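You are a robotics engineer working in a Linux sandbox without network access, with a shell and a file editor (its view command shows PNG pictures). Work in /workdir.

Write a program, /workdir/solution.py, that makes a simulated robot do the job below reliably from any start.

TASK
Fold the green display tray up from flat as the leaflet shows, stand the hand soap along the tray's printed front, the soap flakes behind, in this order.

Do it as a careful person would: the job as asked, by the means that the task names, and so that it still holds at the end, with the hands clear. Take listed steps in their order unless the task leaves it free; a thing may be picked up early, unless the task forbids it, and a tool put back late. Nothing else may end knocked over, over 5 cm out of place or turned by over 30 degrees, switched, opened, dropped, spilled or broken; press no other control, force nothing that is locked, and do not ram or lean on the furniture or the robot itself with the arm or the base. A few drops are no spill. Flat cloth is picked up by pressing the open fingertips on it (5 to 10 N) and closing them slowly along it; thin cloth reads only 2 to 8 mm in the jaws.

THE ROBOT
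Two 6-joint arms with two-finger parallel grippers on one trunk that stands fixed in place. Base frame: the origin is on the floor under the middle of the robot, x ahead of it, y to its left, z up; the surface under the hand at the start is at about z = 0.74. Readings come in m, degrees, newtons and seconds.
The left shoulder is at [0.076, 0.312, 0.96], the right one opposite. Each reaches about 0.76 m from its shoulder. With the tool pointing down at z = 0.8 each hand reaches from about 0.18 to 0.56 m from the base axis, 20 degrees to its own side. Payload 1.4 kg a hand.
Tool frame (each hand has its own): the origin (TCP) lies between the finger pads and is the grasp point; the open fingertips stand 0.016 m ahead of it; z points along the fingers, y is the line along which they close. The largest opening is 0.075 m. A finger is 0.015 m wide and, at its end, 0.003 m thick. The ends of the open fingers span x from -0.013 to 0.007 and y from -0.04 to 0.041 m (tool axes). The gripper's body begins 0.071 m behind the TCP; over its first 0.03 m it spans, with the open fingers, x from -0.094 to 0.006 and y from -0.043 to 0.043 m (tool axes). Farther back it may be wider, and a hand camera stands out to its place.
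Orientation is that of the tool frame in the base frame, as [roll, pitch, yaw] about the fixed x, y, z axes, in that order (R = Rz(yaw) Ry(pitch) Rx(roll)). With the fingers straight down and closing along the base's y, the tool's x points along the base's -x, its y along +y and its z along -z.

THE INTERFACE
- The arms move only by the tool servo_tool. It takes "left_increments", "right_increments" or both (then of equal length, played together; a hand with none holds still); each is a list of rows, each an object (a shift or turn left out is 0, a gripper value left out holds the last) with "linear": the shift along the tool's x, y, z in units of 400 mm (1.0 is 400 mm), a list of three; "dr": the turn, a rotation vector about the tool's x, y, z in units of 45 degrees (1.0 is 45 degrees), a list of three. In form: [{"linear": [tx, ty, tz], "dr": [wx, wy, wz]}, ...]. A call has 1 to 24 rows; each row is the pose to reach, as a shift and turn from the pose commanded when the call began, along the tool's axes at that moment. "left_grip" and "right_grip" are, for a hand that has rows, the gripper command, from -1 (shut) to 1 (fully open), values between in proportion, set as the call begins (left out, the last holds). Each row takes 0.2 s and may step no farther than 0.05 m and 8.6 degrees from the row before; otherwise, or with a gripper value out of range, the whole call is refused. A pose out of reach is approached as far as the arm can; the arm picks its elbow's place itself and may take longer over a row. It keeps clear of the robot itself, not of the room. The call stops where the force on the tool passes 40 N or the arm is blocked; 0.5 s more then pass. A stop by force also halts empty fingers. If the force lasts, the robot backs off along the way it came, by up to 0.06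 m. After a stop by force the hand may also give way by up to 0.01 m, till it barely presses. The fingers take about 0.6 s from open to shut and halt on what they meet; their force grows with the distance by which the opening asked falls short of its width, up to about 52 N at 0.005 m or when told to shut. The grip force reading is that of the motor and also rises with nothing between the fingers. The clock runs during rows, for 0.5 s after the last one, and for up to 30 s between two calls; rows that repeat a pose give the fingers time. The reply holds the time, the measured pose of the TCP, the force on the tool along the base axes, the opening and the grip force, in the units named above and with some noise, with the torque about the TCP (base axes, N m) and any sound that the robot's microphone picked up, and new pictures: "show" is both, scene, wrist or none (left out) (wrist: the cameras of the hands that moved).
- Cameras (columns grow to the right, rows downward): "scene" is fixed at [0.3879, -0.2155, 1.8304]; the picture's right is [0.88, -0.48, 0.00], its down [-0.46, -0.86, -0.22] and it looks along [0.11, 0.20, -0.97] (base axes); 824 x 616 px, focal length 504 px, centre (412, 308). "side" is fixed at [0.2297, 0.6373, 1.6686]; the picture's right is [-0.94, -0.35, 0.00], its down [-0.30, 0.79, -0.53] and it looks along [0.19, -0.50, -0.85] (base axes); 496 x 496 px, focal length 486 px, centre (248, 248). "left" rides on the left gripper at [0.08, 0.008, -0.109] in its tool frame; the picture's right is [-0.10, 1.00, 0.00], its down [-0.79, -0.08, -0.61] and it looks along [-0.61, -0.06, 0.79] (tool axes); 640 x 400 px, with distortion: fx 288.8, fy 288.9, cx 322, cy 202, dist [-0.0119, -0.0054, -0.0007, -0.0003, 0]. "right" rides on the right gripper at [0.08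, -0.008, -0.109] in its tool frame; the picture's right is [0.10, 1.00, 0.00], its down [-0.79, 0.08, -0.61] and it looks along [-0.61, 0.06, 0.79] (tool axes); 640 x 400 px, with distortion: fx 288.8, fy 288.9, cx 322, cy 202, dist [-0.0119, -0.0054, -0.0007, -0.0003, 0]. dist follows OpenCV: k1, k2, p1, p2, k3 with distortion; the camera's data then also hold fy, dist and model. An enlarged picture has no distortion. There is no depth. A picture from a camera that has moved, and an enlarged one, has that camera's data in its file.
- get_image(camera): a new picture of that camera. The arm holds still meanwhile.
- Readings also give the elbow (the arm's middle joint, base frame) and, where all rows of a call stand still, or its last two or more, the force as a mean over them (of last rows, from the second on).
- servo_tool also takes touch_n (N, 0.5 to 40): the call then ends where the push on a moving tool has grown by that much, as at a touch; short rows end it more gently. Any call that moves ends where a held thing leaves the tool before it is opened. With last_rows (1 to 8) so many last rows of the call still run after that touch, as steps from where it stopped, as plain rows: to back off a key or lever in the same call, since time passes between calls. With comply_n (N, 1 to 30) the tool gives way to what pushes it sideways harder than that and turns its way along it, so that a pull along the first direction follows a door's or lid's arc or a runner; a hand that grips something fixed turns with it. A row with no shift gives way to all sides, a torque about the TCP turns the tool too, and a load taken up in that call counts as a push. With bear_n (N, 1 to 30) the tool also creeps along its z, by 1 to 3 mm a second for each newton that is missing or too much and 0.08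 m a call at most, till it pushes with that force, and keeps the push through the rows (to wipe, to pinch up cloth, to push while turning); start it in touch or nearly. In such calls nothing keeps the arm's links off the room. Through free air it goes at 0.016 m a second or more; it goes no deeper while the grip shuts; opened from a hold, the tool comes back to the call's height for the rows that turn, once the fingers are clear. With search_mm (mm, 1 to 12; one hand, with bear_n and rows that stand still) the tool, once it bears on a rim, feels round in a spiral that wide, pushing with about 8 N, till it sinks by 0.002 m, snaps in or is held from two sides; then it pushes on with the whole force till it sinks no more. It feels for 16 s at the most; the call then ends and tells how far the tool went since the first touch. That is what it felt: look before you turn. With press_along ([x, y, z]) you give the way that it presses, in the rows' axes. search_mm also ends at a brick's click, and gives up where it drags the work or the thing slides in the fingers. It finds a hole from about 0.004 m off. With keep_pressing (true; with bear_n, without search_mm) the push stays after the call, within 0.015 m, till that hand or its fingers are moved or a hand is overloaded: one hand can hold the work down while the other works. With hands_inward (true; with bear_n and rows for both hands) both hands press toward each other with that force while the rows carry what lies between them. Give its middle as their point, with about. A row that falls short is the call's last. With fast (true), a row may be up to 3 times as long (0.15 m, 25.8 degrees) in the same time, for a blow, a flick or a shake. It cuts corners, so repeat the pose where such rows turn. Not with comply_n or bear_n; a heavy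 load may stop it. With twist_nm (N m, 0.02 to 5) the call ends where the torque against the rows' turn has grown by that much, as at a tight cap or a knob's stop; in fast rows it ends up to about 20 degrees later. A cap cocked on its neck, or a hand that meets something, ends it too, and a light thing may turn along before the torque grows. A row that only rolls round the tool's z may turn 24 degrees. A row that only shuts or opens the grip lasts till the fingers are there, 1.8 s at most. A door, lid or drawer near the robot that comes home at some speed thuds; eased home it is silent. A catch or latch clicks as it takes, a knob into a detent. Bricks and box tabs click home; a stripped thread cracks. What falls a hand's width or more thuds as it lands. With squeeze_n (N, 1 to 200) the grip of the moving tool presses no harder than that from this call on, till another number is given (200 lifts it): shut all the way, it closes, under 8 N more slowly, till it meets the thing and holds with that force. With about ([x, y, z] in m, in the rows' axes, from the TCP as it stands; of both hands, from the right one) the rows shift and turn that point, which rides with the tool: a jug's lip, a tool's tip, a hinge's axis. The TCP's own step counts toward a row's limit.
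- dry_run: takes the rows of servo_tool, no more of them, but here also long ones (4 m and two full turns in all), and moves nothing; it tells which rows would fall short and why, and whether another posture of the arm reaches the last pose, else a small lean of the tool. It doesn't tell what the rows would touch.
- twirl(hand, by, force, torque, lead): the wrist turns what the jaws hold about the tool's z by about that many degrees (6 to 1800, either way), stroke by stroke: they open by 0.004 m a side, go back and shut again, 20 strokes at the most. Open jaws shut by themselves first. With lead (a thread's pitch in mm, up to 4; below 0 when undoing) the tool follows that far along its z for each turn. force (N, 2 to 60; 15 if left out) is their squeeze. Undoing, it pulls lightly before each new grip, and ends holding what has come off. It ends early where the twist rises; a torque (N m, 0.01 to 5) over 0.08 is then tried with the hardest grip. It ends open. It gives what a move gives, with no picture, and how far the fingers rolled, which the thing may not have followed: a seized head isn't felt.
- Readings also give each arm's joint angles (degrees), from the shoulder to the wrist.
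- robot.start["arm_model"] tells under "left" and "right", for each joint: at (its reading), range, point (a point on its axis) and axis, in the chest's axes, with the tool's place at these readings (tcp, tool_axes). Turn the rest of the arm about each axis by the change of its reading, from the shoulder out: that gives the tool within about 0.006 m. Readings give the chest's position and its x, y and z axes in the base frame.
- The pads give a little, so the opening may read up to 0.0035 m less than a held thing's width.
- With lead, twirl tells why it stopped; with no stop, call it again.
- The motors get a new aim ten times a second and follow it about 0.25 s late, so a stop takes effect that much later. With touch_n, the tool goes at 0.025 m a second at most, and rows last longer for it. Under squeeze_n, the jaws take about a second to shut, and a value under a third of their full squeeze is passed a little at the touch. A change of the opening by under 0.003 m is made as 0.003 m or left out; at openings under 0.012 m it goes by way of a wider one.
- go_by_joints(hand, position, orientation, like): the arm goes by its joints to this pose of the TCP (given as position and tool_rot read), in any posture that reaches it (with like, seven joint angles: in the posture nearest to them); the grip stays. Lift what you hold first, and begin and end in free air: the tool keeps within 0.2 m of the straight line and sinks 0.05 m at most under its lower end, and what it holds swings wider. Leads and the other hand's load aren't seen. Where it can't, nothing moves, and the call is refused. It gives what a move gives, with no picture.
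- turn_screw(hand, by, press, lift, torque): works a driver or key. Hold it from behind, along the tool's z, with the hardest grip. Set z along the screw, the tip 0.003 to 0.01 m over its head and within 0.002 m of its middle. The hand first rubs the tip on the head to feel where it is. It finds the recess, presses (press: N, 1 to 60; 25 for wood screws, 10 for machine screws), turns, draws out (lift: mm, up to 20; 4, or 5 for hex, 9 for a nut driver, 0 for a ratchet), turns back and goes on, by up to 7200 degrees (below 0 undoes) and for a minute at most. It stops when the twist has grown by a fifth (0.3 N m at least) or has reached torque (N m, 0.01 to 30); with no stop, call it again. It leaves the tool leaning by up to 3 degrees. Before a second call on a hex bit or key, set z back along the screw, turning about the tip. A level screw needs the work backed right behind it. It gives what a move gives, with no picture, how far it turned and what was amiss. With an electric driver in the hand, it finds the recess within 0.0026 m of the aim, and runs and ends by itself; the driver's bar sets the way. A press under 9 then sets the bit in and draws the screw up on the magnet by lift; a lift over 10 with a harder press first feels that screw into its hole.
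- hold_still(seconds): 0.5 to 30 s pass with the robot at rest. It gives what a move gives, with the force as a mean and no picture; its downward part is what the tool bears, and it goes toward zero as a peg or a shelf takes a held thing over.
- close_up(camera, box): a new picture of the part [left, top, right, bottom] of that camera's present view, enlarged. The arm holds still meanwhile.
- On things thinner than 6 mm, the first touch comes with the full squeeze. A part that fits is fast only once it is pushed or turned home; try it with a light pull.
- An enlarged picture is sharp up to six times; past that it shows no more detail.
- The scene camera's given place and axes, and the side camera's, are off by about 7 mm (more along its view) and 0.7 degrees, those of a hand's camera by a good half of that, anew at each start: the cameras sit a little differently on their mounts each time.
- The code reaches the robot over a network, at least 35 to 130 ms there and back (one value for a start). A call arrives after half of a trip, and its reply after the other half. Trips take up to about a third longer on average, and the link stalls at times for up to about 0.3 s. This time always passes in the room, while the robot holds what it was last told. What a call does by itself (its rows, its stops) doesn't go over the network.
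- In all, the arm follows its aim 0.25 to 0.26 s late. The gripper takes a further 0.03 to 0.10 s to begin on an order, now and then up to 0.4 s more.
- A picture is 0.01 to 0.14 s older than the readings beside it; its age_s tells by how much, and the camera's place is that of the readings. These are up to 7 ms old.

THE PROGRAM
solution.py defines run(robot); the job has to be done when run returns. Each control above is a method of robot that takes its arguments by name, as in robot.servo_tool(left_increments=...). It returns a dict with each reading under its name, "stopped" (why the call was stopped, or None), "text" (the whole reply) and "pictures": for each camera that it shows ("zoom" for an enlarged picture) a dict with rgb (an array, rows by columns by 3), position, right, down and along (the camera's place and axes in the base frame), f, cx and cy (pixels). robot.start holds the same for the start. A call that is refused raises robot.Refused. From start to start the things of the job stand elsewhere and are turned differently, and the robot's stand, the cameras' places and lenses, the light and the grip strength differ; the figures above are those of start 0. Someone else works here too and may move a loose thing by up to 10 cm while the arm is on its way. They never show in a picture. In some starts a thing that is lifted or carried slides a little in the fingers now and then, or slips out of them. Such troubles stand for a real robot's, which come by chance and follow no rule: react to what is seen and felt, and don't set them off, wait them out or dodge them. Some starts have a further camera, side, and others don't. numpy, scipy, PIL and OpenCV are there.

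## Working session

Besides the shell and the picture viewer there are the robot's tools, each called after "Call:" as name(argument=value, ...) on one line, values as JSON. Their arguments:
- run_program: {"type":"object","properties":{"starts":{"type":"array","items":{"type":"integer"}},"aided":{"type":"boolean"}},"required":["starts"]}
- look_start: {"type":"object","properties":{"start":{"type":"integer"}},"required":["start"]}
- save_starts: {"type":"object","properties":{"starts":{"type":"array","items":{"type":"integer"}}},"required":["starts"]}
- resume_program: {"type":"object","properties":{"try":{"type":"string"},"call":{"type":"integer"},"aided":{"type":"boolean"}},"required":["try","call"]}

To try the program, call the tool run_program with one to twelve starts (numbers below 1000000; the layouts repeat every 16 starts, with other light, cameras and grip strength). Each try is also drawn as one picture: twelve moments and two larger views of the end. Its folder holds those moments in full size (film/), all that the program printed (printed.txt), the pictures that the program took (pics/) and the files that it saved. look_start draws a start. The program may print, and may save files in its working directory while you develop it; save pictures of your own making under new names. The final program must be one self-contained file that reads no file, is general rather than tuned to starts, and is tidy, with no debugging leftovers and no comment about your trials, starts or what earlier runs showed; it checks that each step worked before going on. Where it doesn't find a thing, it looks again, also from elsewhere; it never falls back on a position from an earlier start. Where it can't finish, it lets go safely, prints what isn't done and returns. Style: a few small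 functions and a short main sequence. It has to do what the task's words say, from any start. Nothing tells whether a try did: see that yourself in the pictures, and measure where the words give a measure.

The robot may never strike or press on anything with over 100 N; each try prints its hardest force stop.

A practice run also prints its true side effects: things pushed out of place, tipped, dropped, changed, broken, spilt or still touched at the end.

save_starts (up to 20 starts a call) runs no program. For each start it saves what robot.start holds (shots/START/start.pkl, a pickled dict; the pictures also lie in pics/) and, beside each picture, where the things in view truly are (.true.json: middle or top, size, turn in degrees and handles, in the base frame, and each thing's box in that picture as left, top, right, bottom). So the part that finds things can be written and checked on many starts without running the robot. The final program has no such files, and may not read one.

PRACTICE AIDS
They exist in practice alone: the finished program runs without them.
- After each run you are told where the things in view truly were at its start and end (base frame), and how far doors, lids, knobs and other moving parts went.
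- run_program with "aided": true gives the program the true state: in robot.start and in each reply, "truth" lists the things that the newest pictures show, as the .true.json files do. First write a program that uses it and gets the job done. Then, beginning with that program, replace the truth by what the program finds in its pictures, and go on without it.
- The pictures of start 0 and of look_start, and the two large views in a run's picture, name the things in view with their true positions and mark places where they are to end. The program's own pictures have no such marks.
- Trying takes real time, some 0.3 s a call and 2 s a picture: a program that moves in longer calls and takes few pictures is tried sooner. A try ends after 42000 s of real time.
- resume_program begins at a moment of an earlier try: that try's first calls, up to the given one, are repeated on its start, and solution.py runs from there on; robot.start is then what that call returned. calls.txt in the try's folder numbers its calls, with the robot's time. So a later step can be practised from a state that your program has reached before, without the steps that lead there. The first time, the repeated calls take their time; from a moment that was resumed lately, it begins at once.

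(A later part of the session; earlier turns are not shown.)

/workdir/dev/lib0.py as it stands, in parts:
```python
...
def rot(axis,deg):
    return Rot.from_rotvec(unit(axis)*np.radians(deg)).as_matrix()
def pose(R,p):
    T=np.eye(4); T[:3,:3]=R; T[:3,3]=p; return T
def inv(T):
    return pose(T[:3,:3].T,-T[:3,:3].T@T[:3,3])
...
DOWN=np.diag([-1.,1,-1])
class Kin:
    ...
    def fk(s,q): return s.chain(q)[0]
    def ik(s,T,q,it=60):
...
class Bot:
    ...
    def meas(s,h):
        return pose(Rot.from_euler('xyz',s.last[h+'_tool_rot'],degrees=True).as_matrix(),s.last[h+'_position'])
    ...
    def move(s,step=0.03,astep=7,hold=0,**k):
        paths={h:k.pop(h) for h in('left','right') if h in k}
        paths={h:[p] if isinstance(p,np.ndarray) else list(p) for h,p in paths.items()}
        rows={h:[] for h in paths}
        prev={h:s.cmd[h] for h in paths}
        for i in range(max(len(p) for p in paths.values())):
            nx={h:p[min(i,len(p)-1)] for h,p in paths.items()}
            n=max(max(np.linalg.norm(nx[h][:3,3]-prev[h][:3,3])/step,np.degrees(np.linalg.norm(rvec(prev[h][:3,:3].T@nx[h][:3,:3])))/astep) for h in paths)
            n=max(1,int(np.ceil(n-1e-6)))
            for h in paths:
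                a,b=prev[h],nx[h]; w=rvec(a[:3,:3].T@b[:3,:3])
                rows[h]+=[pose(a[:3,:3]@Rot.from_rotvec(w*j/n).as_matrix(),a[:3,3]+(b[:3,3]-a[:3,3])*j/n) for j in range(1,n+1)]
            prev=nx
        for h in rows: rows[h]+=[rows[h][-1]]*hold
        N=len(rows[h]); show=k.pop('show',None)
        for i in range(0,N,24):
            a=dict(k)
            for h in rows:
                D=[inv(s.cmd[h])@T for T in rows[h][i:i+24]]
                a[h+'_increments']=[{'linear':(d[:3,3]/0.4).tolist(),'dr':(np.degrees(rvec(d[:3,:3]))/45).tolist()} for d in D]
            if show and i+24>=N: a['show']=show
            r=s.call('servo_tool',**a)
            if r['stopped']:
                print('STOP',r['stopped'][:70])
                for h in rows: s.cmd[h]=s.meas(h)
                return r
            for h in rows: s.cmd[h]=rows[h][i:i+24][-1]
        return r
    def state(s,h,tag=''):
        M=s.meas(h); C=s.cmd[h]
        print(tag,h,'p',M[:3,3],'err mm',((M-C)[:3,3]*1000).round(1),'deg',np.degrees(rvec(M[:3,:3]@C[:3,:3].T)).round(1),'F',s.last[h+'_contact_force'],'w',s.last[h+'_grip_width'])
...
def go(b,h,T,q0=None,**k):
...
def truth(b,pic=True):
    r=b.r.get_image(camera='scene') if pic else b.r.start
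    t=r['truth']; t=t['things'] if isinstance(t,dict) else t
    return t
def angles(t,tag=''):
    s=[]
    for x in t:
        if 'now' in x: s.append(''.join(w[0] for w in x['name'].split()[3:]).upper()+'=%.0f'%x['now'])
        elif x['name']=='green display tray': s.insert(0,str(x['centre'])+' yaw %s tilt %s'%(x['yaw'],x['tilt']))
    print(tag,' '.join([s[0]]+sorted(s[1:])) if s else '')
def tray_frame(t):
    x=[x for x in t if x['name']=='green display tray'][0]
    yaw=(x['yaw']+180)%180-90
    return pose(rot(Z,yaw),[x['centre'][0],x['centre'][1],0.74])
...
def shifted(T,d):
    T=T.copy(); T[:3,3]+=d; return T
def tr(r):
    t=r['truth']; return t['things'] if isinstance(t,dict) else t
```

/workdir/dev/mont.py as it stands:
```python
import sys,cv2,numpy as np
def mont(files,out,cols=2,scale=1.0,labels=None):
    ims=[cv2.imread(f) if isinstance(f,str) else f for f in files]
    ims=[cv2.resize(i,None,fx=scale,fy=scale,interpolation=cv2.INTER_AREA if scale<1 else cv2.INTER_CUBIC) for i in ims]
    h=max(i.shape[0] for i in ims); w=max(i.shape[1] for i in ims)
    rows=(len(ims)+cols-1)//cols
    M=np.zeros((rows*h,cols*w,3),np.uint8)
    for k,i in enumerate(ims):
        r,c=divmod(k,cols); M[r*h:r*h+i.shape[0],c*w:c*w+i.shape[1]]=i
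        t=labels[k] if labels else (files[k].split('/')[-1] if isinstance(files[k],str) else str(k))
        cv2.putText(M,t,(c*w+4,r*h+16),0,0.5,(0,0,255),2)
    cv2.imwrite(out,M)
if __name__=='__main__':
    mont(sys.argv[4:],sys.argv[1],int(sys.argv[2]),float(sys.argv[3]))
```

Call:
run_program(starts=[4], aided=true)

```text
start 4: the program ran to its end; ended at 58 s after 40 calls; force stops 0; side effects: soap tray is still touched; picture: runs/008_start4/film.png
truly, at the start (base frame, m): green display tray middle [0.468, 0.003, 0.741], turned -97.0 degrees; hand soap box middle [0.301, 0.236, 0.78], turned 67.0 degrees; hand soap box middle [0.482, 0.288, 0.78], turned 35.0 degrees; hand soap box middle [0.284, 0.132, 0.78], turned 69.0 degrees; soap flakes box middle [0.365, -0.47, 0.802], turned -25.0 degrees; soap flakes box middle [0.481, -0.441, 0.802], turned -108.0 degrees; green display tray right front ear middle [0.365, -0.117, 0.741], turned to 0.0 degrees (shut 90.0, open 0.0); green display tray left front ear middle [0.399, 0.145, 0.741], turned to 0.0 degrees (shut 90.0, open 0.0); green display tray front wall middle [0.38, 0.014, 0.741], turned to 0.0 degrees (shut 90.0, open 0.0); green display tray right inner wall middle [0.443, -0.19, 0.741], turned to 0.0 degrees (shut 90.0, open 0.0); green display tray right wall top middle [0.446, -0.161, 0.741], turned to 0.0 degrees (shut 90.0, open 0.0); green display tray right outer wall middle [0.45, -0.131, 0.741], turned to 0.0 degrees (shut 90.0, open 0.0); green display tray left outer wall middle [0.485, 0.137, 0.741], turned to 0.0 degrees (shut 90.0, open 0.0); green display tray left wall top middle [0.489, 0.166, 0.741], turned to 0.0 degrees (shut 90.0, open 0.0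); green display tray left inner wall middle [0.493, 0.195, 0.741], turned to 0.0 degrees (shut 90.0, open 0.0); green display tray right back ear middle [0.537, -0.139, 0.741], turned to 0.0 degrees (shut 90.0, open 0.0)
truly, at the end (base frame, m): green display tray middle [0.478, 0.017, 0.741], turned -101.0 degrees; hand soap box middle [0.301, 0.236, 0.78], turned 67.0 degrees; hand soap box middle [0.482, 0.288, 0.78], turned 35.0 degrees; hand soap box middle [0.284, 0.132, 0.78], turned 69.0 degrees; soap flakes box middle [0.365, -0.47, 0.802], turned -25.0 degrees; soap flakes box middle [0.482, -0.443, 0.802], turned -109.0 degrees; green display tray back wall middle [0.565, 0.001, 0.742], turned to 0.0 degrees (shut 90.0, open 0.0); green display tray right inner wall middle [0.442, -0.173, 0.742], turned to 0.8 degrees (shut 90.0, open 0.0); green display tray front wall middle [0.392, 0.034, 0.742], turned to 0.0 degrees (shut 90.0, open 0.0); green display tray right wall top middle [0.448, -0.145, 0.742], turned to 0.7 degrees (shut 90.0, open 0.0); green display tray left outer wall middle [0.503, 0.15, 0.742], turned to 0.0 degrees (shut 90.0, open 0.0); green display tray left back ear middle [0.588, 0.131, 0.742], turned to 0.0 degrees (shut 90.0, open 0.0); green display tray right outer wall middle [0.453, -0.115, 0.741], turned to -0.0 degrees (shut 90.0, open 0.0); green display tray left wall top middle [0.509, 0.179, 0.742], turned to -0.0 degrees (shut 90.0, open 0.0); green display tray left front ear middle [0.417, 0.163, 0.742], turned to 0.0 degrees (shut 90.0, open 0.0); green display tray right front ear middle [0.369, -0.096, 0.742], turned to 0.0 degrees (shut 90.0, open 0.0)
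truly, parts that move: green display tray right front ear turns from 90 (shut) to 0 (open) degrees: 0 at the start, 0 to 0 on the way, 0 at the end; green display tray left front ear turns from 90 (shut) to 0 (open) degrees: 0 at the start, 0 to 0 on the way, 0 at the end; green display tray front wall turns from 90 (shut) to 0 (open) degrees: 0 at the start, 0 to 0 on the way, 0 at the end; green display tray right inner wall turns from 90 (shut) to 0 (open) degrees: 0 at the start, 0 to 4.5 on the way, 0.8 at the end; green display tray right wall top turns from 90 (shut) to 0 (open) degrees: 0 at the start, 0 to 5.2 on the way, 0.7 at the end; green display tray right outer wall turns from 90 (shut) to 0 (open) degrees: 0 at the start, 0 to 7.3 on the way, -0 at the end; green display tray left outer wall turns from 90 (shut) to 0 (open) degrees: 0 at the start, 0 to 0 on the way, 0 at the end; green display tray left wall top turns from 90 (shut) to 0 (open) degrees: 0 at the start, 0 to 0 on the way, -0 at the end
STOP stopped in row 4 (left hand): the force on the tool changed by as much
 left p [0.479  0.0272 0.7623] err mm [-2.8  2.1 26.6] deg [ 0.1  0.3 -0.2] F [-9.3, 6.8, 9.7] w 0.0
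-8 down tip [   4.3 -229.5   11.3] tilt -7.0 [-2.3, -0.8, 7.8]
-8 in tip [   5.3 -212.3   19.6] tilt -12.1 [-7.8, -8.5, 7.7]
-8 up tip [  -1.9 -191.4   18.7] tilt -9.0 [-4.0, -3.3, -0.8]
 [0.471, 0.001, 0.741] yaw -98.0 tilt 0 BW=0 FW=0 LBE=0 LOW=0 LWT=0 RBE=0 RFE=0 RIW=-0 ROW=-0 RWT=0
0 down tip [   4.1 -233.9    2.2] tilt -0.4 [0.1, 0.2, 5.2]
0 in tip [   5.3 -195.9    3.9] tilt -1.3 [-9.3, -5.5, 2.7]
0 up tip [  -5.8 -193.8   11.5] tilt -1.6 [-0.4, -2.4, -2.5]
 [0.471, 0.001, 0.741] yaw -98.0 tilt 0 BW=0 FW=0 LBE=0 LOW=0 LWT=-0 RBE=0 RFE=0 RIW=-0 ROW=-0 RWT=0
8 down tip [   4.4 -233.2    0.1] tilt 7.7 [1.1, 0.6, 6.0]
8 in tip [   3.1 -217.4    0.6] tilt 3.3 [-8.3, -9.7, 3.7]
8 up tip [  -1.  -213.1    8.8] tilt 3.0 [0.8, -4.7, -4.0]
 [0.472, 0.006, 0.741] yaw -99.0 tilt 0 BW=0 FW=0 LBE=0 LOW=0 LWT=-0 RBE=0 RFE=0 RIW=1 ROW=3 RWT=1
16 down tip [   3.1 -234.5   -0.7] tilt 15.5 [-0.2, 0.8, 3.0]
16 in tip [   1.5 -217.3   -0.1] tilt 11.2 [-6.8, -9.5, 3.8]
16 up tip [  -2.2 -214.6    6.7] tilt 10.8 [1.5, -4.4, -3.2]
 [0.473, 0.009, 0.741] yaw -100.0 tilt 0 BW=0 FW=0 LBE=0 LOW=0 LWT=-0 RBE=0 RFE=0 RIW=1 ROW=3 RWT=1
45 down tip [   2.8 -235.7   -1.7] tilt 44.4 [-2.5, 0.2, 5.6]
45 in tip [   6.7 -212.9   -1.8] tilt 42.7 [-0.7, -11.5, 6.9]
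45 up tip [   6.  -207.9    6.9] tilt 40.9 [3.2, -6.3, -3.5]
 [0.477, 0.016, 0.741] yaw -101.0 tilt 0 BW=0 FW=0 LBE=0 LOW=0 LWT=-0 RBE=0 RFE=0 RIW=2 ROW=3 RWT=2
60 down tip [   6.  -235.5   -1.6] tilt 58.9 [-3.1, 1.4, 3.6]
60 in tip [   9.5 -200.7   -2.3] tilt 60.1 [2.1, -10.1, 3.1]
60 up tip [   9.6 -198.7   12. ] tilt 58.3 [4.9, -5.8, -4.0]
 [0.478, 0.018, 0.741] yaw -101.0 tilt 0 BW=0 FW=0 LBE=0 LOW=0 LWT=-0 RBE=0 RFE=0 RIW=4 ROW=7 RWT=5
```

```bash
cd /workdir; cat > dev/e2.py <<'E'
def run(robot):
    b=Bot(robot)
    t=truth(b,False)
    F=tray_frame(t)
    W=lambda R,p: F@pose(R,p)
    RL=rot(X,-30)@rot(Y,-10)@DOWN
    go(b,'left',W(RL,[0.03,0.07,0.08]),left_grip=-1)
    r=b.move(left=W(RL,[0.03,0.07,0.03]))
    r=b.move(left=W(RL,[0.03,0.07,-0.01]),touch_n=6,step=0.01)
    r=b.move(left=shifted(b.cmd['left'],(0,0,-0.04)),step=0.01)
    b.state('left')
    h='right'
    R0=rot(Y,-20)@rot(Z,90)@DOWN
    tip=np.array([0,0.038,0.016])
    print(R0)
    at=lambda p,R=R0: W(R,np.array(p)-R@tip)
    def show(tag):
        M=inv(F)@b.meas(h); p=M[:3,:3]@tip+M[:3,3]; print(tag,'tip',(p*1000).round(1),'tilt %.1f'%np.degrees(np.arctan2(M[0,2],-M[2,2])),b.last[h+'_contact_force']); return p
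    y=-0.05
    go(b,h,at([-0.13,y,0.06]))
    b.move(right=at([-0.13,y,0.015]))
    b.move(right=at([-0.13,y,-0.012]),step=0.01); show('down')
    b.move(right=at([-0.09,y,-0.006]),step=0.008); show('in')
    r=b.move(right=at([-0.09,y,0.03]),step=0.004,show='both'); show('up')
    angles(tr(r))
    for x in (-0.07,-0.05,-0.03,-0.01,0.01):
        r=b.move(right=at([x,y,0.04]),step=0.01,show='both'); show(x); angles(tr(r))
        r=b.move(right=at([-0.115,y,0.025]),step=0.02,show='scene'); angles(tr(r),'   released')
E
cat dev/lib0.py dev/e2.py > solution.py
```

```text
(no output)
```

Call:
run_program(starts=[4], aided=true)

```text
start 4: the program ran to its end; ended at 37 s after 19 calls; force stops 0; side effects: soap tray is still touched; picture: runs/009_start4/film.png
truly, at the start (base frame, m): green display tray middle [0.468, 0.003, 0.741], turned -97.0 degrees; hand soap box middle [0.301, 0.236, 0.78], turned 67.0 degrees; hand soap box middle [0.482, 0.288, 0.78], turned 35.0 degrees; hand soap box middle [0.284, 0.132, 0.78], turned 69.0 degrees; soap flakes box middle [0.365, -0.47, 0.802], turned -25.0 degrees; soap flakes box middle [0.481, -0.441, 0.802], turned -108.0 degrees; green display tray right front ear middle [0.365, -0.117, 0.741], turned to 0.0 degrees (shut 90.0, open 0.0); green display tray left front ear middle [0.399, 0.145, 0.741], turned to 0.0 degrees (shut 90.0, open 0.0); green display tray front wall middle [0.38, 0.014, 0.741], turned to 0.0 degrees (shut 90.0, open 0.0); green display tray right inner wall middle [0.443, -0.19, 0.741], turned to 0.0 degrees (shut 90.0, open 0.0); green display tray right wall top middle [0.446, -0.161, 0.741], turned to 0.0 degrees (shut 90.0, open 0.0); green display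 tray right outer wall middle [0.45, -0.131, 0.741], turned to 0.0 degrees (shut 90.0, open 0.0); green display tray left outer wall middle [0.485, 0.137, 0.741], turned to 0.0 degrees (shut 90.0, open 0.0); green display tray left wall top middle [0.489, 0.166, 0.741], turned to 0.0 degrees (shut 90.0, open 0.0); green display tray left inner wall middle [0.493, 0.195, 0.741], turned to 0.0 degrees (shut 90.0, open 0.0); green display tray right back ear middle [0.537, -0.139, 0.741], turned to 0.0 degrees (shut 90.0, open 0.0)
truly, at the end (base frame, m): green display tray middle [0.476, -0.005, 0.741], turned -96.0 degrees; hand soap box middle [0.301, 0.236, 0.78], turned 67.0 degrees; hand soap box middle [0.482, 0.288, 0.78], turned 35.0 degrees; hand soap box middle [0.284, 0.132, 0.78], turned 69.0 degrees; soap flakes box middle [0.365, -0.47, 0.802], turned -25.0 degrees; soap flakes box middle [0.481, -0.441, 0.802], turned -108.0 degrees; green display tray front wall middle [0.389, 0.004, 0.742], turned to -0.0 degrees (shut 90.0, open 0.0); green display tray left outer wall middle [0.489, 0.129, 0.742], turned to 0.0 degrees (shut 90.0, open 0.0); green display tray left back ear middle [0.576, 0.118, 0.742], turned to 0.0 degrees (shut 90.0, open 0.0); green display tray back wall middle [0.564, -0.013, 0.742], turned to 0.0 degrees (shut 90.0, open 0.0); green display tray left wall top middle [0.492, 0.159, 0.742], turned to -0.0 degrees (shut 90.0, open 0.0); green display tray right front ear middle [0.377, -0.128, 0.742], turned to 0.0 degrees (shut 90.0, open 0.0); green display tray left inner wall middle [0.495, 0.188, 0.742], turned to -0.0 degrees (shut 90.0, open 0.0); green display tray left front ear middle [0.403, 0.135, 0.742], turned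 to 0.0 degrees (shut 90.0, open 0.0); green display tray right outer wall middle [0.463, -0.139, 0.742], turned to -0.0 degrees (shut 90.0, open 0.0); green display tray right wall top middle [0.46, -0.169, 0.742], turned to 0.0 degrees (shut 90.0, open 0.0)
truly, parts that move: green display tray right front ear turns from 90 (shut) to 0 (open) degrees: 0 at the start, 0 to 0 on the way, 0 at the end; green display tray left front ear turns from 90 (shut) to 0 (open) degrees: 0 at the start, 0 to 0 on the way, 0 at the end; green display tray front wall turns from 90 (shut) to 0 (open) degrees: 0 at the start, 0 to 0 on the way, -0 at the end; green display tray right inner wall turns from 90 (shut) to 0 (open) degrees: 0 at the start, 0 to 0 on the way, 0 at the end; green display tray right wall top turns from 90 (shut) to 0 (open) degrees: 0 at the start, 0 to 0 on the way, 0 at the end; green display tray right outer wall turns from 90 (shut) to 0 (open) degrees: 0 at the start, 0 to 0 on the way, -0 at the end; green display tray left outer wall turns from 90 (shut) to 0 (open) degrees: 0 at the start, 0 to 0 on the way, 0 at the end; green display tray left wall top turns from 90 (shut) to 0 (open) degrees: 0 at the start, 0 to 0 on the way, -0 at the end
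STOP stopped in row 4 (left hand): the force on the tool changed by as much
 left p [0.5129 0.0655 0.7637] err mm [ 1.6 -0.9 36.4] deg [-1.8  0.2 -0.1] F [-9.0, 6.4, 13.6] w 0.0
[[-0.     -0.9397  0.342 ]
 [-1.      0.      0.    ]
 [-0.     -0.342  -0.9397]]
down tip [-128.7  -46.1    2.6] tilt 19.8 [0.2, -0.7, 5.7]
in tip [-106.   -48.2    2.4] tilt 17.6 [-7.0, -4.9, 5.2]
up tip [-98.9 -53.6  15.4] tilt 18.4 [-0.9, -0.4, -3.3]
 [0.476, -0.004, 0.741] yaw -96.0 tilt 0 BW=0 FW=-0 LBE=0 LFE=0 LIW=-0 LOW=0 LWT=-0 RFE=0 ROW=0 RWT=0
-0.07 tip [-75.3 -51.1  31.6] tilt 19.3 [-2.1, -1.7, -2.8]
 [0.476, -0.004, 0.741] yaw -96.0 tilt 0 BW=0 FW=-0 LBE=0 LFE=0 LIW=-0 LOW=0 LWT=-0 RFE=0 ROW=0 RWT=0
   released [0.476, -0.004, 0.741] yaw -96.0 tilt 0 BW=0 FW=-0 LBE=0 LFE=0 LIW=-0 LOW=0 LWT=-0 RFE=0 ROW=0 RWT=0
-0.05 tip [-48.7 -47.   46.7] tilt 21.3 [-6.4, -6.0, 0.8]
 [0.476, -0.004, 0.741] yaw -96.0 tilt 0 BW=0 FW=-0 LBE=0 LFE=0 LIW=-0 LOW=0 LWT=-0 RFE=0 ROW=0 RWT=0
   released [0.476, -0.004, 0.741] yaw -96.0 tilt 0 BW=0 FW=-0 LBE=0 LFE=0 LIW=-0 LOW=0 LWT=-0 RFE=0 ROW=0 RWT=0
-0.03 tip [-28.9 -48.2  46.8] tilt 21.4 [-8.4, -5.0, 1.8]
 [0.476, -0.005, 0.741] yaw -96.0 tilt 0 BW=0 FW=-0 LBE=0 LFE=0 LIW=-0 LOW=0 LWT=-0 RFE=0 ROW=0 RWT=0
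   released [0.476, -0.005, 0.741] yaw -96.0 tilt 0 BW=0 FW=-0 LBE=0 LFE=0 LIW=-0 LOW=0 LWT=-0 RFE=0 ROW=0 RWT=0
-0.01 tip [ -8.9 -46.7  48. ] tilt 21.5 [-8.5, -5.6, 0.6]
 [0.476, -0.005, 0.741] yaw -96.0 tilt 0 BW=0 FW=-0 LBE=0 LFE=0 LIW=-0 LOW=0 LWT=-0 RBE=0 ROW=0 RWT=0
   released [0.476, -0.005, 0.741] yaw -96.0 tilt 0 BW=0 FW=-0 LBE=0 LFE=0 LIW=-0 LOW=0 LWT=-0 RFE=0 ROW=0 RWT=0
0.01 tip [ 11.4 -47.1  47.7] tilt 21.5 [-8.8, -6.6, 1.5]
 [0.476, -0.005, 0.741] yaw -96.0 tilt 0 BW=0 FW=-0 LBE=0 LFE=0 LIW=-0 LOW=0 LWT=-0 RBE=0 ROW=-0 RWT=0
   released [0.476, -0.005, 0.741] yaw -96.0 tilt 0 BW=0 FW=-0 LBE=0 LFE=0 LIW=-0 LOW=0 LWT=-0 RFE=0 ROW=-0 RWT=0
```

```bash
cd /workdir; cat > dev/e2.py <<'E'
def run(robot):
    b=Bot(robot)
    t=truth(b,False)
    F=tray_frame(t)
    W=lambda R,p: F@pose(R,p)
    RL=rot(X,-30)@rot(Y,-10)@DOWN
    go(b,'left',W(RL,[0.03,0.07,0.08]),left_grip=-1)
    r=b.move(left=W(RL,[0.03,0.07,0.03]))
    r=b.move(left=W(RL,[0.03,0.07,-0.01]),touch_n=6,step=0.01)
    r=b.move(left=shifted(b.cmd['left'],(0,0,-0.06)),step=0.01)
    b.state('left')
    h='right'
    tip=np.array([0,0.038,0.016])
    for tilt,push in ((10,0.045),(20,0.045),(35,0.045),(45,0.025),(45,0.045),(55,0.025),(62,0.025)):
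        F=tray_frame(t)
        R0=rot(Y,-tilt)@rot(Z,90)@DOWN
        at=lambda p,R=R0: W(R,np.array(p)-R@tip)
        def show(tag):
            M=inv(F)@b.meas(h); p=M[:3,:3]@tip+M[:3,3]; print(tilt,push,tag,'tip',(p*1000).round(1),'tilt %.1f'%np.degrees(np.arctan2(M[0,2],-M[2,2])),b.last[h+'_contact_force']); return p
        y=-0.03
        go(b,h,at([-0.135,y,0.05]))
        b.move(right=at([-0.135,y,0.015]))
        b.move(right=at([-0.135,y,-0.012]),step=0.01)
        b.move(right=at([-0.115+push,y,-0.008]),step=0.008); show('in')
        r=b.move(right=at([-0.115+push,y,0.025]),step=0.004,show='both'); show('up')
        t=tr(r); angles(t)
        b.move(right=at([-0.14,y,0.025]))
E
cat dev/lib0.py dev/e2.py > solution.py
```

```text
(no output)
```

Call:
run_program(starts=[4], aided=true)

```text
start 4: the program ran to its end; ended at 72 s after 46 calls; force stops 2, the hardest at 40 N; side effects: soap tray is still touched; picture: runs/010_start4/film.png
truly, at the start (base frame, m): green display tray middle [0.468, 0.003, 0.741], turned -97.0 degrees; hand soap box middle [0.301, 0.236, 0.78], turned 67.0 degrees; hand soap box middle [0.482, 0.288, 0.78], turned 35.0 degrees; hand soap box middle [0.284, 0.132, 0.78], turned 69.0 degrees; soap flakes box middle [0.365, -0.47, 0.802], turned -25.0 degrees; soap flakes box middle [0.481, -0.441, 0.802], turned -108.0 degrees; green display tray right front ear middle [0.365, -0.117, 0.741], turned to 0.0 degrees (shut 90.0, open 0.0); green display tray left front ear middle [0.399, 0.145, 0.741], turned to 0.0 degrees (shut 90.0, open 0.0); green display tray front wall middle [0.38, 0.014, 0.741], turned to 0.0 degrees (shut 90.0, open 0.0); green display tray right inner wall middle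 [0.443, -0.19, 0.741], turned to 0.0 degrees (shut 90.0, open 0.0); green display tray right wall top middle [0.446, -0.161, 0.741], turned to 0.0 degrees (shut 90.0, open 0.0); green display tray right outer wall middle [0.45, -0.131, 0.741], turned to 0.0 degrees (shut 90.0, open 0.0); green display tray left outer wall middle [0.485, 0.137, 0.741], turned to 0.0 degrees (shut 90.0, open 0.0); green display tray left wall top middle [0.489, 0.166, 0.741], turned to 0.0 degrees (shut 90.0, open 0.0); green display tray left inner wall middle [0.493, 0.195, 0.741], turned to 0.0 degrees (shut 90.0, open 0.0); green display tray right back ear middle [0.537, -0.139, 0.741], turned to 0.0 degrees (shut 90.0, open 0.0)
truly, at the end (base frame, m): green display tray middle [0.562, -0.013, 0.742], turned -93.0 degrees; hand soap box middle [0.301, 0.236, 0.78], turned 67.0 degrees; hand soap box middle [0.482, 0.288, 0.78], turned 35.0 degrees; hand soap box middle [0.284, 0.132, 0.78], turned 69.0 degrees; soap flakes box middle [0.365, -0.47, 0.802], turned -25.0 degrees; soap flakes box middle [0.481, -0.441, 0.802], turned -108.0 degrees; green display tray left outer wall middle [0.569, 0.122, 0.742], turned to -0.0 degrees (shut 90.0, open 0.0); green display tray left front ear middle [0.482, 0.123, 0.742], turned to 0.0 degrees (shut 90.0, open 0.0); green display tray front wall middle [0.474, -0.009, 0.742], turned to 0.0 degrees (shut 90.0, open 0.0); green display tray left wall top middle [0.57, 0.151, 0.742], turned to -0.0 degrees (shut 90.0, open 0.0); green display tray left inner wall middle [0.572, 0.181, 0.742], turned to 0.0 degrees (shut 90.0, open 0.0); green display tray left back ear middle [0.655, 0.114, 0.742], turned to 0.0 degrees (shut 90.0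, open 0.0); green display tray right front ear middle [0.468, -0.141, 0.742], turned to 0.0 degrees (shut 90.0, open 0.0); green display tray back wall middle [0.65, -0.018, 0.742], turned to -0.0 degrees (shut 90.0, open 0.0); green display tray right outer wall middle [0.555, -0.148, 0.742], turned to 0.0 degrees (shut 90.0, open 0.0); green display tray right wall top middle [0.553, -0.178, 0.742], turned to 0.0 degrees (shut 90.0, open 0.0)
truly, parts that move: green display tray right front ear turns from 90 (shut) to 0 (open) degrees: 0 at the start, 0 to 0 on the way, 0 at the end; green display tray left front ear turns from 90 (shut) to 0 (open) degrees: 0 at the start, 0 to 0 on the way, 0 at the end; green display tray front wall turns from 90 (shut) to 0 (open) degrees: 0 at the start, 0 to 0 on the way, 0 at the end; green display tray right inner wall turns from 90 (shut) to 0 (open) degrees: 0 at the start, 0 to 0 on the way, 0 at the end; green display tray right wall top turns from 90 (shut) to 0 (open) degrees: 0 at the start, 0 to 0 on the way, 0 at the end; green display tray right outer wall turns from 90 (shut) to 0 (open) degrees: 0 at the start, 0 to 0.1 on the way, 0 at the end; green display tray left outer wall turns from 90 (shut) to 0 (open) degrees: 0 at the start, 0 to 0 on the way, -0 at the end; green display tray left wall top turns from 90 (shut) to 0 (open) degrees: 0 at the start, 0 to 0 on the way, -0 at the end
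STOP stopped in row 4 (left hand): the force on the tool changed by as much
 left p [0.5167 0.0619 0.7621] err mm [ 5.2 -4.2 54.8] deg [-3.8  0.6 -0. ] F [-8.2, 6.8, 16.9] w 0.0
10 0.045 in tip [-95.  -30.1   2.4] tilt 6.0 [-10.3, -4.6, 4.3]
10 0.045 up tip [-79.  -32.8   9.9] tilt 8.3 [-2.0, -0.1, -3.4]
 [0.487, -0.012, 0.741] yaw -95.0 tilt 0 BW=0 FW=-0 LBE=0 LFE=0 LIW=-0 LOW=0 LWT=-0 RFE=0 ROW=0 RWT=-0
20 0.045 in tip [-99.3 -29.6   1.9] tilt 15.1 [-9.6, -5.4, 5.3]
20 0.045 up tip [-78.6 -31.6  10.9] tilt 18.4 [-2.2, -0.2, -3.5]
 [0.504, -0.019, 0.741] yaw -89.0 tilt 0 BW=0 FW=-0 LBE=0 LFE=0 LIW=-0 LOW=0 LWT=-0 RFE=0 ROW=0 RWT=-0
STOP stopped in row 7 (right hand): the force on the tool passed its limit 
35 0.045 in tip [-110.9  -23.5    1.9] tilt 34.2 [-0.3, -0.7, 0.3]
35 0.045 up tip [-75.7 -31.1  22.4] tilt 35.1 [-3.3, -3.4, -0.7]
 [0.506, -0.02, 0.741] yaw -88.0 tilt 0 BW=0 FW=-0 LBE=0 LFE=0 LIW=-0 LOW=0 LWT=-0 RFE=0 ROW=0 RWT=-0
45 0.025 in tip [-93.4 -32.4   0.9] tilt 45.5 [-4.7, -4.2, 5.4]
45 0.025 up tip [-96.4 -36.1  12.9] tilt 44.3 [-0.3, 1.2, -5.5]
 [0.524, -0.018, 0.741] yaw -89.0 tilt 0 BW=0 FW=0 LBE=0 LFE=0 LIW=0 LOW=0 LWT=-0 RFE=0 ROW=0 RWT=0
STOP stopped in row 6 (right hand): the force on the tool passed its limit 
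45 0.045 in tip [-118.5  -21.3    1.7] tilt 45.1 [0.9, 0.5, 0.5]
45 0.045 up tip [-76.3 -34.1  20.1] tilt 45.0 [-2.7, -2.3, -0.6]
 [0.524, -0.018, 0.741] yaw -89.0 tilt 0 BW=0 FW=0 LBE=0 LFE=0 LIW=0 LOW=0 LWT=-0 RFE=0 ROW=0 RWT=0
55 0.025 in tip [-92.7 -33.4   0.7] tilt 55.7 [-4.9, -3.1, 6.1]
55 0.025 up tip [-93.7 -33.4  16.3] tilt 54.8 [1.5, 2.1, -5.1]
 [0.543, -0.016, 0.742] yaw -91.0 tilt 0 BW=-0 FW=-0 LBE=0 LFE=0 LIW=0 LOW=-0 LWT=-0 RFE=0 ROW=0 RWT=0
62 0.025 in tip [-92.5 -33.    0.3] tilt 62.8 [-4.8, -3.2, 6.2]
62 0.025 up tip [-92.2 -31.4  16. ] tilt 62.0 [1.1, 4.2, -5.0]
 [0.562, -0.013, 0.742] yaw -93.0 tilt 0 BW=-0 FW=0 LBE=0 LFE=0 LIW=0 LOW=-0 LWT=-0 RFE=0 ROW=0 RWT=0
```

```bash
cd /workdir/runs/010_start4; ls film; grep -c . calls.txt; python3 ../../dev/mont.py ../../v/a.png 3 0.8 $(ls pics/*right.png | sed -n '2,4p;8p') $(ls pics/*scene.png | sed -n '2p;8p')
```

```text
00_0s.png
01_6s.png
02_19s.png
03_26s.png
04_35s.png
05_38s.png
06_46s.png
07_52s.png
08_61s.png
09_63s.png
10_71s.png
11_72s.png
46
```

View /workdir/v/a.png

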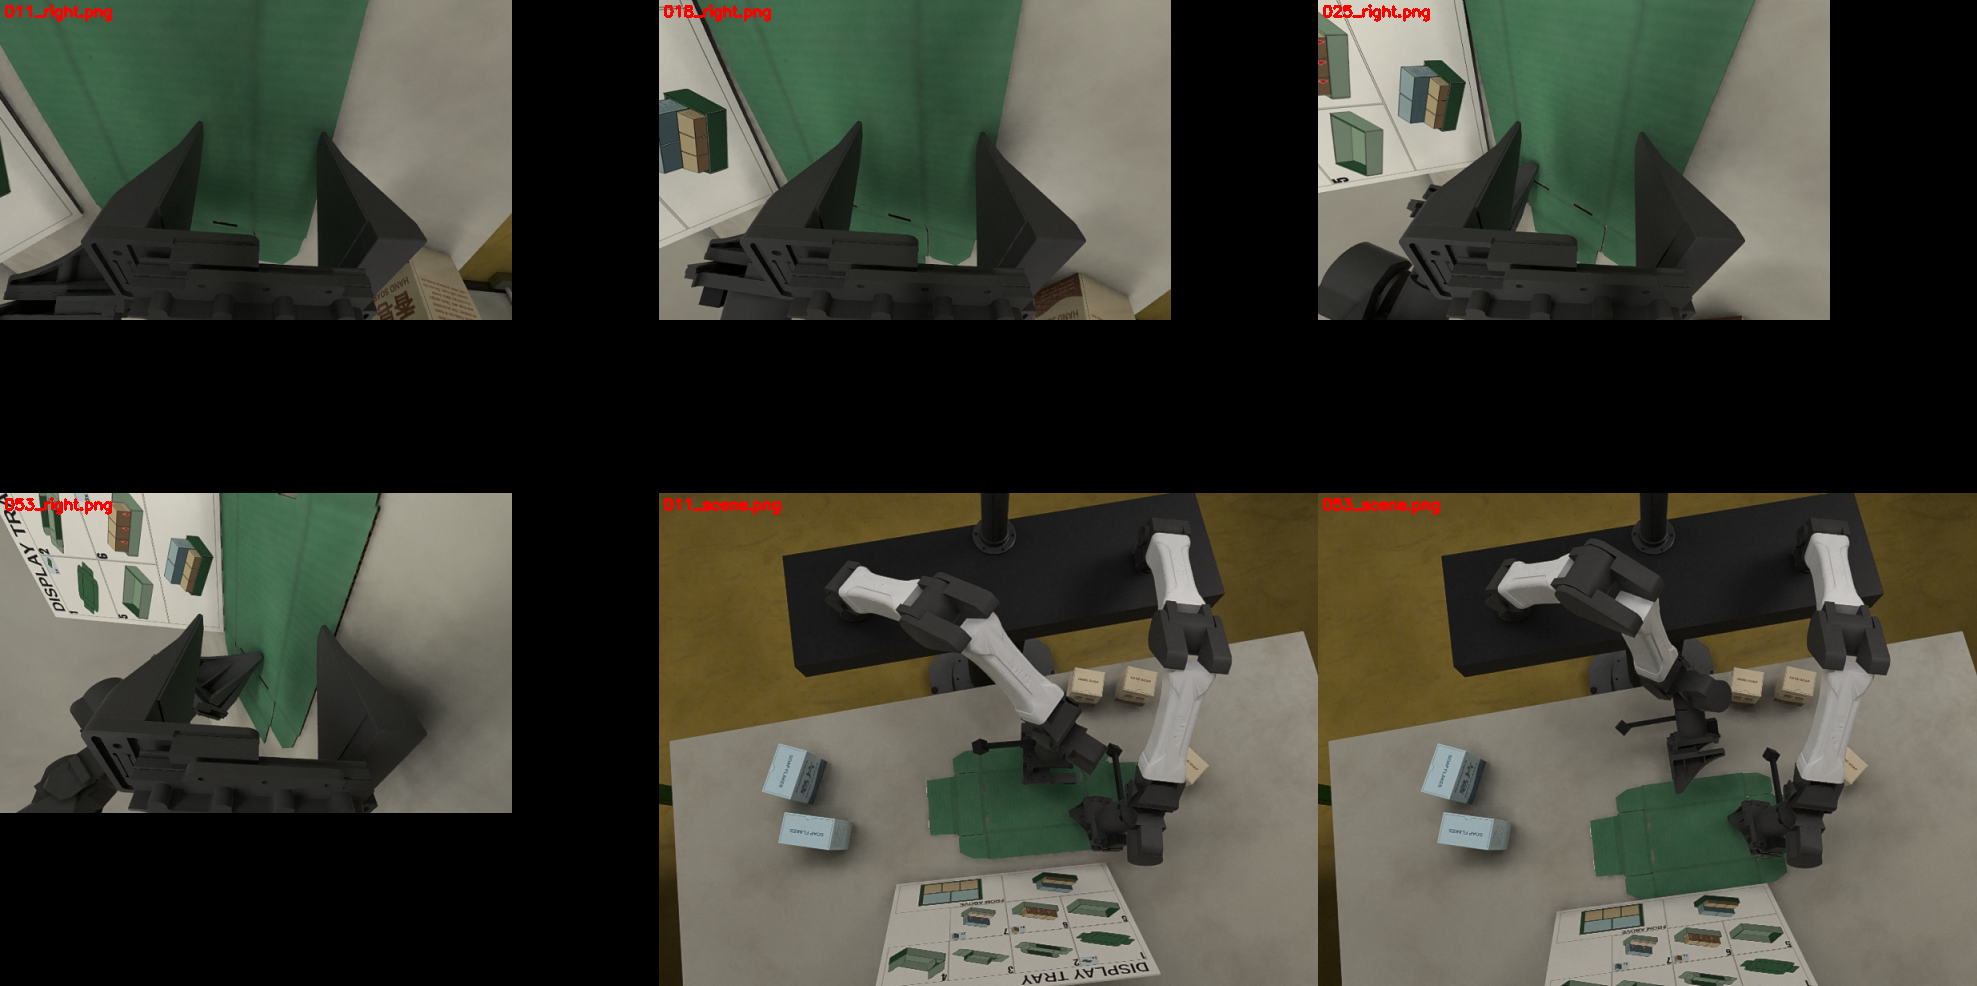

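```bash
cd /workdir; cat >> dev/lib0.py <<'E'
def extra(r):
    skip=('time_s','left_pos','left_tool','left_contact','left_torque','left_grip','left_joint','left_elbow','right_pos','right_tool','right_contact','right_torque','right_grip','right_joint','right_elbow','chest','left joints','right joints','truth')
    return [l[:200] for l in r['text'].split('\n') if not l.startswith(skip)]
E
cat > dev/e2.py <<'E'
def run(robot):
    b=Bot(robot)
    t=truth(b,False)
    F=tray_frame(t)
    W=lambda R,p: F@pose(R,p)
    RL=rot(X,-20)@rot(Y,-10)@DOWN
    go(b,'left',W(RL,[0.02,0.05,0.08]),left_grip=-1)
    r=b.move(left=W(RL,[0.02,0.05,0.03]))
    r=b.move(left=W(RL,[0.02,0.05,-0.01]),touch_n=6,step=0.01)
    r=b.move(left=b.cmd['left'],bear_n=25,keep_pressing=True,press_along=(RL.T@-Z).tolist(),hold=12)
    b.state('left'); print(extra(r))
    h='right'
    tip=np.array([0,0.038,0.016])
    for tilt,push in ((10,8),(25,8),(45,8),(60,8)):
        F=tray_frame(t)
        R0=rot(Y,-tilt)@rot(Z,90)@DOWN
        at=lambda p,R=R0: W(R,np.array(p)-R@tip)
        def show(tag):
            M=inv(F)@b.meas(h); p=M[:3,:3]@tip+M[:3,3]; print(tilt,push,tag,'tip',(p*1000).round(1),'tilt %.1f'%np.degrees(np.arctan2(M[0,2],-M[2,2])),b.last[h+'_contact_force'],'L',b.last['left_position'],extra(b.last)); return p
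        y=-0.03
        go(b,h,at([-0.13,y,0.05]))
        b.move(right=at([-0.13,y,0.02]))
        b.move(right=at([-0.13,y,-0.012]),step=0.005,touch_n=4)
        b.move(right=shifted(b.cmd[h],F[:3,0]*0.03),step=0.005,bear_n=2,press_along=(R0.T@-Z).tolist()); show('in')
        b.move(right=b.cmd[h],hold=5,bear_n=push,press_along=(R0.T@X).tolist()); show('in2')
        r=b.move(right=shifted(b.cmd[h],Z*0.022),step=0.003,bear_n=push,press_along=(R0.T@X).tolist(),show='both'); show('up')
        t=tr(r); angles(t)
        b.cmd[h]=b.meas(h)
        b.move(right=at([-0.15,y,0.025]))
E
sed -i "s/print('STOP',r\['stopped'\]\[:70\])/print('STOP',r['stopped'][:70]) if 'as was asked' not in r['stopped'] else 0/" dev/lib0.py
cat dev/lib0.py dev/e2.py > solution.py
```

```text
(no output)
```

Call:
run_program(starts=[4], aided=true)

```text
start 4: the program ran to its end; ended at 54 s after 32 calls; force stops 0; side effects: soap tray is still touched; picture: runs/011_start4/film.png
truly, at the start (base frame, m): green display tray middle [0.468, 0.003, 0.741], turned -97.0 degrees; hand soap box middle [0.301, 0.236, 0.78], turned 67.0 degrees; hand soap box middle [0.482, 0.288, 0.78], turned 35.0 degrees; hand soap box middle [0.284, 0.132, 0.78], turned 69.0 degrees; soap flakes box middle [0.365, -0.47, 0.802], turned -25.0 degrees; soap flakes box middle [0.481, -0.441, 0.802], turned -108.0 degrees; green display tray right front ear middle [0.365, -0.117, 0.741], turned to 0.0 degrees (shut 90.0, open 0.0); green display tray left front ear middle [0.399, 0.145, 0.741], turned to 0.0 degrees (shut 90.0, open 0.0); green display tray front wall middle [0.38, 0.014, 0.741], turned to 0.0 degrees (shut 90.0, open 0.0); green display tray right inner wall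 middle [0.443, -0.19, 0.741], turned to 0.0 degrees (shut 90.0, open 0.0); green display tray right wall top middle [0.446, -0.161, 0.741], turned to 0.0 degrees (shut 90.0, open 0.0); green display tray right outer wall middle [0.45, -0.131, 0.741], turned to 0.0 degrees (shut 90.0, open 0.0); green display tray left outer wall middle [0.485, 0.137, 0.741], turned to 0.0 degrees (shut 90.0, open 0.0); green display tray left wall top middle [0.489, 0.166, 0.741], turned to 0.0 degrees (shut 90.0, open 0.0); green display tray left inner wall middle [0.493, 0.195, 0.741], turned to 0.0 degrees (shut 90.0, open 0.0); green display tray right back ear middle [0.537, -0.139, 0.741], turned to 0.0 degrees (shut 90.0, open 0.0)
truly, at the end (base frame, m): green display tray middle [0.538, -0.028, 0.741], turned -85.0 degrees; hand soap box middle [0.301, 0.236, 0.78], turned 67.0 degrees; hand soap box middle [0.482, 0.288, 0.78], turned 35.0 degrees; hand soap box middle [0.284, 0.132, 0.78], turned 69.0 degrees; soap flakes box middle [0.365, -0.47, 0.802], turned -25.0 degrees; soap flakes box middle [0.481, -0.441, 0.802], turned -108.0 degrees; green display tray left outer wall middle [0.527, 0.107, 0.742], turned to 0.0 degrees (shut 90.0, open 0.0); green display tray back wall middle [0.626, -0.021, 0.742], turned to 0.2 degrees (shut 90.0, open 0.0); green display tray front wall middle [0.45, -0.035, 0.741], turned to -0.0 degrees (shut 90.0, open 0.0); green display tray left back ear middle [0.614, 0.111, 0.742], turned to 0.0 degrees (shut 90.0, open 0.0); green display tray left wall top middle [0.525, 0.137, 0.742], turned to -0.0 degrees (shut 90.0, open 0.0); green display tray left front ear middle [0.441, 0.097, 0.742], turned to 0.0 degrees (shut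 90.0, open 0.0); green display tray left inner wall middle [0.523, 0.166, 0.742], turned to -0.0 degrees (shut 90.0, open 0.0); green display tray right front ear middle [0.462, -0.166, 0.742], turned to 0.0 degrees (shut 90.0, open 0.0); green display tray right outer wall middle [0.549, -0.162, 0.742], turned to 0.0 degrees (shut 90.0, open 0.0); green display tray right back ear middle [0.635, -0.152, 0.742], turned to 0.0 degrees (shut 90.0, open 0.0)
truly, parts that move: green display tray right front ear turns from 90 (shut) to 0 (open) degrees: 0 at the start, 0 to 0 on the way, 0 at the end; green display tray left front ear turns from 90 (shut) to 0 (open) degrees: 0 at the start, 0 to 0 on the way, 0 at the end; green display tray front wall turns from 90 (shut) to 0 (open) degrees: 0 at the start, 0 to 0 on the way, -0 at the end; green display tray right inner wall turns from 90 (shut) to 0 (open) degrees: 0 at the start, 0 to 0 on the way, 0 at the end; green display tray right wall top turns from 90 (shut) to 0 (open) degrees: 0 at the start, 0 to 0 on the way, 0 at the end; green display tray right outer wall turns from 90 (shut) to 0 (open) degrees: 0 at the start, 0 to 0 on the way, 0 at the end; green display tray left outer wall turns from 90 (shut) to 0 (open) degrees: 0 at the start, 0 to 0.1 on the way, 0 at the end; green display tray left wall top turns from 90 (shut) to 0 (open) degrees: 0 at the start, 0 to 0 on the way, -0 at the end
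6, -4.3, 7.2] L [0.5057, 0.043, 0.7597] ['left_still pressing with: 25', "right hand out of reach, approached as far as the arm can: row 6 (row 6: the arm would meet the robot's body; short by 0.002 m and 0.0 degrees)"]
10 8 in2 tip [-116.2  -21.3    2.4] tilt 8.2 [-8.7, -4.8, 6.9] L [0.5057, 0.0429, 0.7597] ['left_still pressing with: 25', "right hand out of reach, approached as far as the arm can: row 1 (row 1: the arm would meet the robot's body; short by 0.0 m and 0.0 degrees)"]
10 8 up tip [-116.2  -21.3    2.4] tilt 8.0 [-9.8, -5.6, 6.7] L [0.5057, 0.0429, 0.7597] ['left_still pressing with: 25', "right hand out of reach, approached as far as the arm can: row 1 (row 1: the arm would meet the robot's body; short by 0.002 m and 0.0 degrees)"]
 [0.474, -0.003, 0.741] yaw -97.0 tilt 0 BW=0 FW=0 LBE=0 LFE=0 LIW=-0 LOW=0 LWT=-0 RFE=0 ROW=0 RWT=0
25 8 in tip [-87.4 -24.7   2.2] tilt 27.0 [-7.1, -4.3, 6.3] L [0.5234, 0.0343, 0.7609] ['left_still pressing with: 25']
25 8 in2 tip [-75.  -23.5   2.2] tilt 27.0 [-7.6, -5.0, 5.4] L [0.5324, 0.0311, 0.7617] ['left_mean force: [-4.05, 5.98, 22.25]', 'left_still pressing with: 25', 'right_mean force: [-7.64, -4.92, 5.77]']
25 8 up tip [-54.1 -23.9  13.6] tilt 26.6 [-5.6, -5.0, 0.5] L [0.5325, 0.0311, 0.7617] ['left_still pressing with: 25']
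 [0.507, -0.018, 0.741] yaw -92.0 tilt 0 BW=0 FW=0 LBE=0 LFE=0 LIW=-0 LOW=0 LWT=-0 RFE=0 ROW=0 RWT=-0
45 8 in tip [-103.8  -25.7    1.4] tilt 44.9 [-7.1, -3.3, 6.4] L [0.5357, 0.0303, 0.7621] ['left_still pressing with: 25']
45 8 in2 tip [-96.  -25.6   1.1] tilt 44.9 [-8.4, -4.2, 7.0] L [0.5416, 0.0283, 0.7627] ['left_mean force: [-3.2, 4.93, 20.36]', 'left_still pressing with: 25', 'right_mean force: [-8.63, -3.84, 6.72]']
45 8 up tip [-93.5 -32.3   1.9] tilt 42.2 [-6.9, -1.0, 0.2] L [0.5427, 0.0276, 0.7626] ['left_still pressing with: 25']
 [0.521, -0.024, 0.741] yaw -89.0 tilt 0 BW=0 FW=0 LBE=0 LFE=0 LIW=-0 LOW=0 LWT=-0 RFE=0 ROW=0 RWT=0
60 8 in tip [-90.8 -23.7   0.2] tilt 62.9 [-10.9, -3.8, 8.3] L [0.5547, 0.0256, 0.7635] ['left_still pressing with: 25']
60 8 in2 tip [-90.6 -23.7   0.2] tilt 62.9 [-11.9, -3.7, 8.4] L [0.5549, 0.0256, 0.7635] ['left_mean force: [-1.31, 3.72, 17.46]', 'left_still pressing with: 25', 'right_mean force: [-11.56, -4.17, 8.59]']
60 8 up tip [-89.9 -24.5   1.2] tilt 60.8 [-6.7, 0.5, -3.0] L [0.5549, 0.0255, 0.7635] ['left_still pressing with: 25']
 [0.538, -0.028, 0.741] yaw -85.0 tilt 0 BW=0 FW=-0 LBE=0 LFE=0 LIW=-0 LOW=0 LWT=-0 RFE=0 ROW=0 RWT=0
```

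```bash
cd /workdir; cat > dev/e4.py <<'E'
import pickle
def run(robot):
    b=Bot(robot)
    rng=np.random.default_rng(0)
    K={h:Kin(robot.start,h) for h in('left','right')}; b.K=K
    log=[]
    for h,s in(('left',1),('right',-1)):
        go(b,h,pose(DOWN,[0.38,0.25*s,0.9]))
    base={h:K[h].ik(b.cmd[h],b.q(h))[0] for h in K}
    q={h:base[h].copy() for h in K}
    for i in range(70):
        amp=[10,4,2,1][i%4]
        for h in K:
            q[h]=np.clip(q[h]+rng.uniform(-1,1,6)*amp*np.array([1,1,1,1.5,1.5,2]),base[h]-[15,15,15,40,30,60],base[h]+[15,10,20,10,30,60])
            q[h][3]=min(q[h][3],85)
        r=b.move(left=K['left'].fk(q['left']),right=K['right'].fk(q['right']),hold=2 if i%3==0 else 0)
        if extra(r) and 'reach' in r['text']: print(i,extra(r))
        log.append(({h:q[h].copy() for h in K},{k:v for k,v in r.items() if k!='pictures'}))
    pickle.dump((log,{k:v for k,v in robot.start.items() if k!='pictures'}),open('id.pkl','wb'))
E
cat dev/lib0.py dev/e4.py > solution.py
```

```text
(no output)
```

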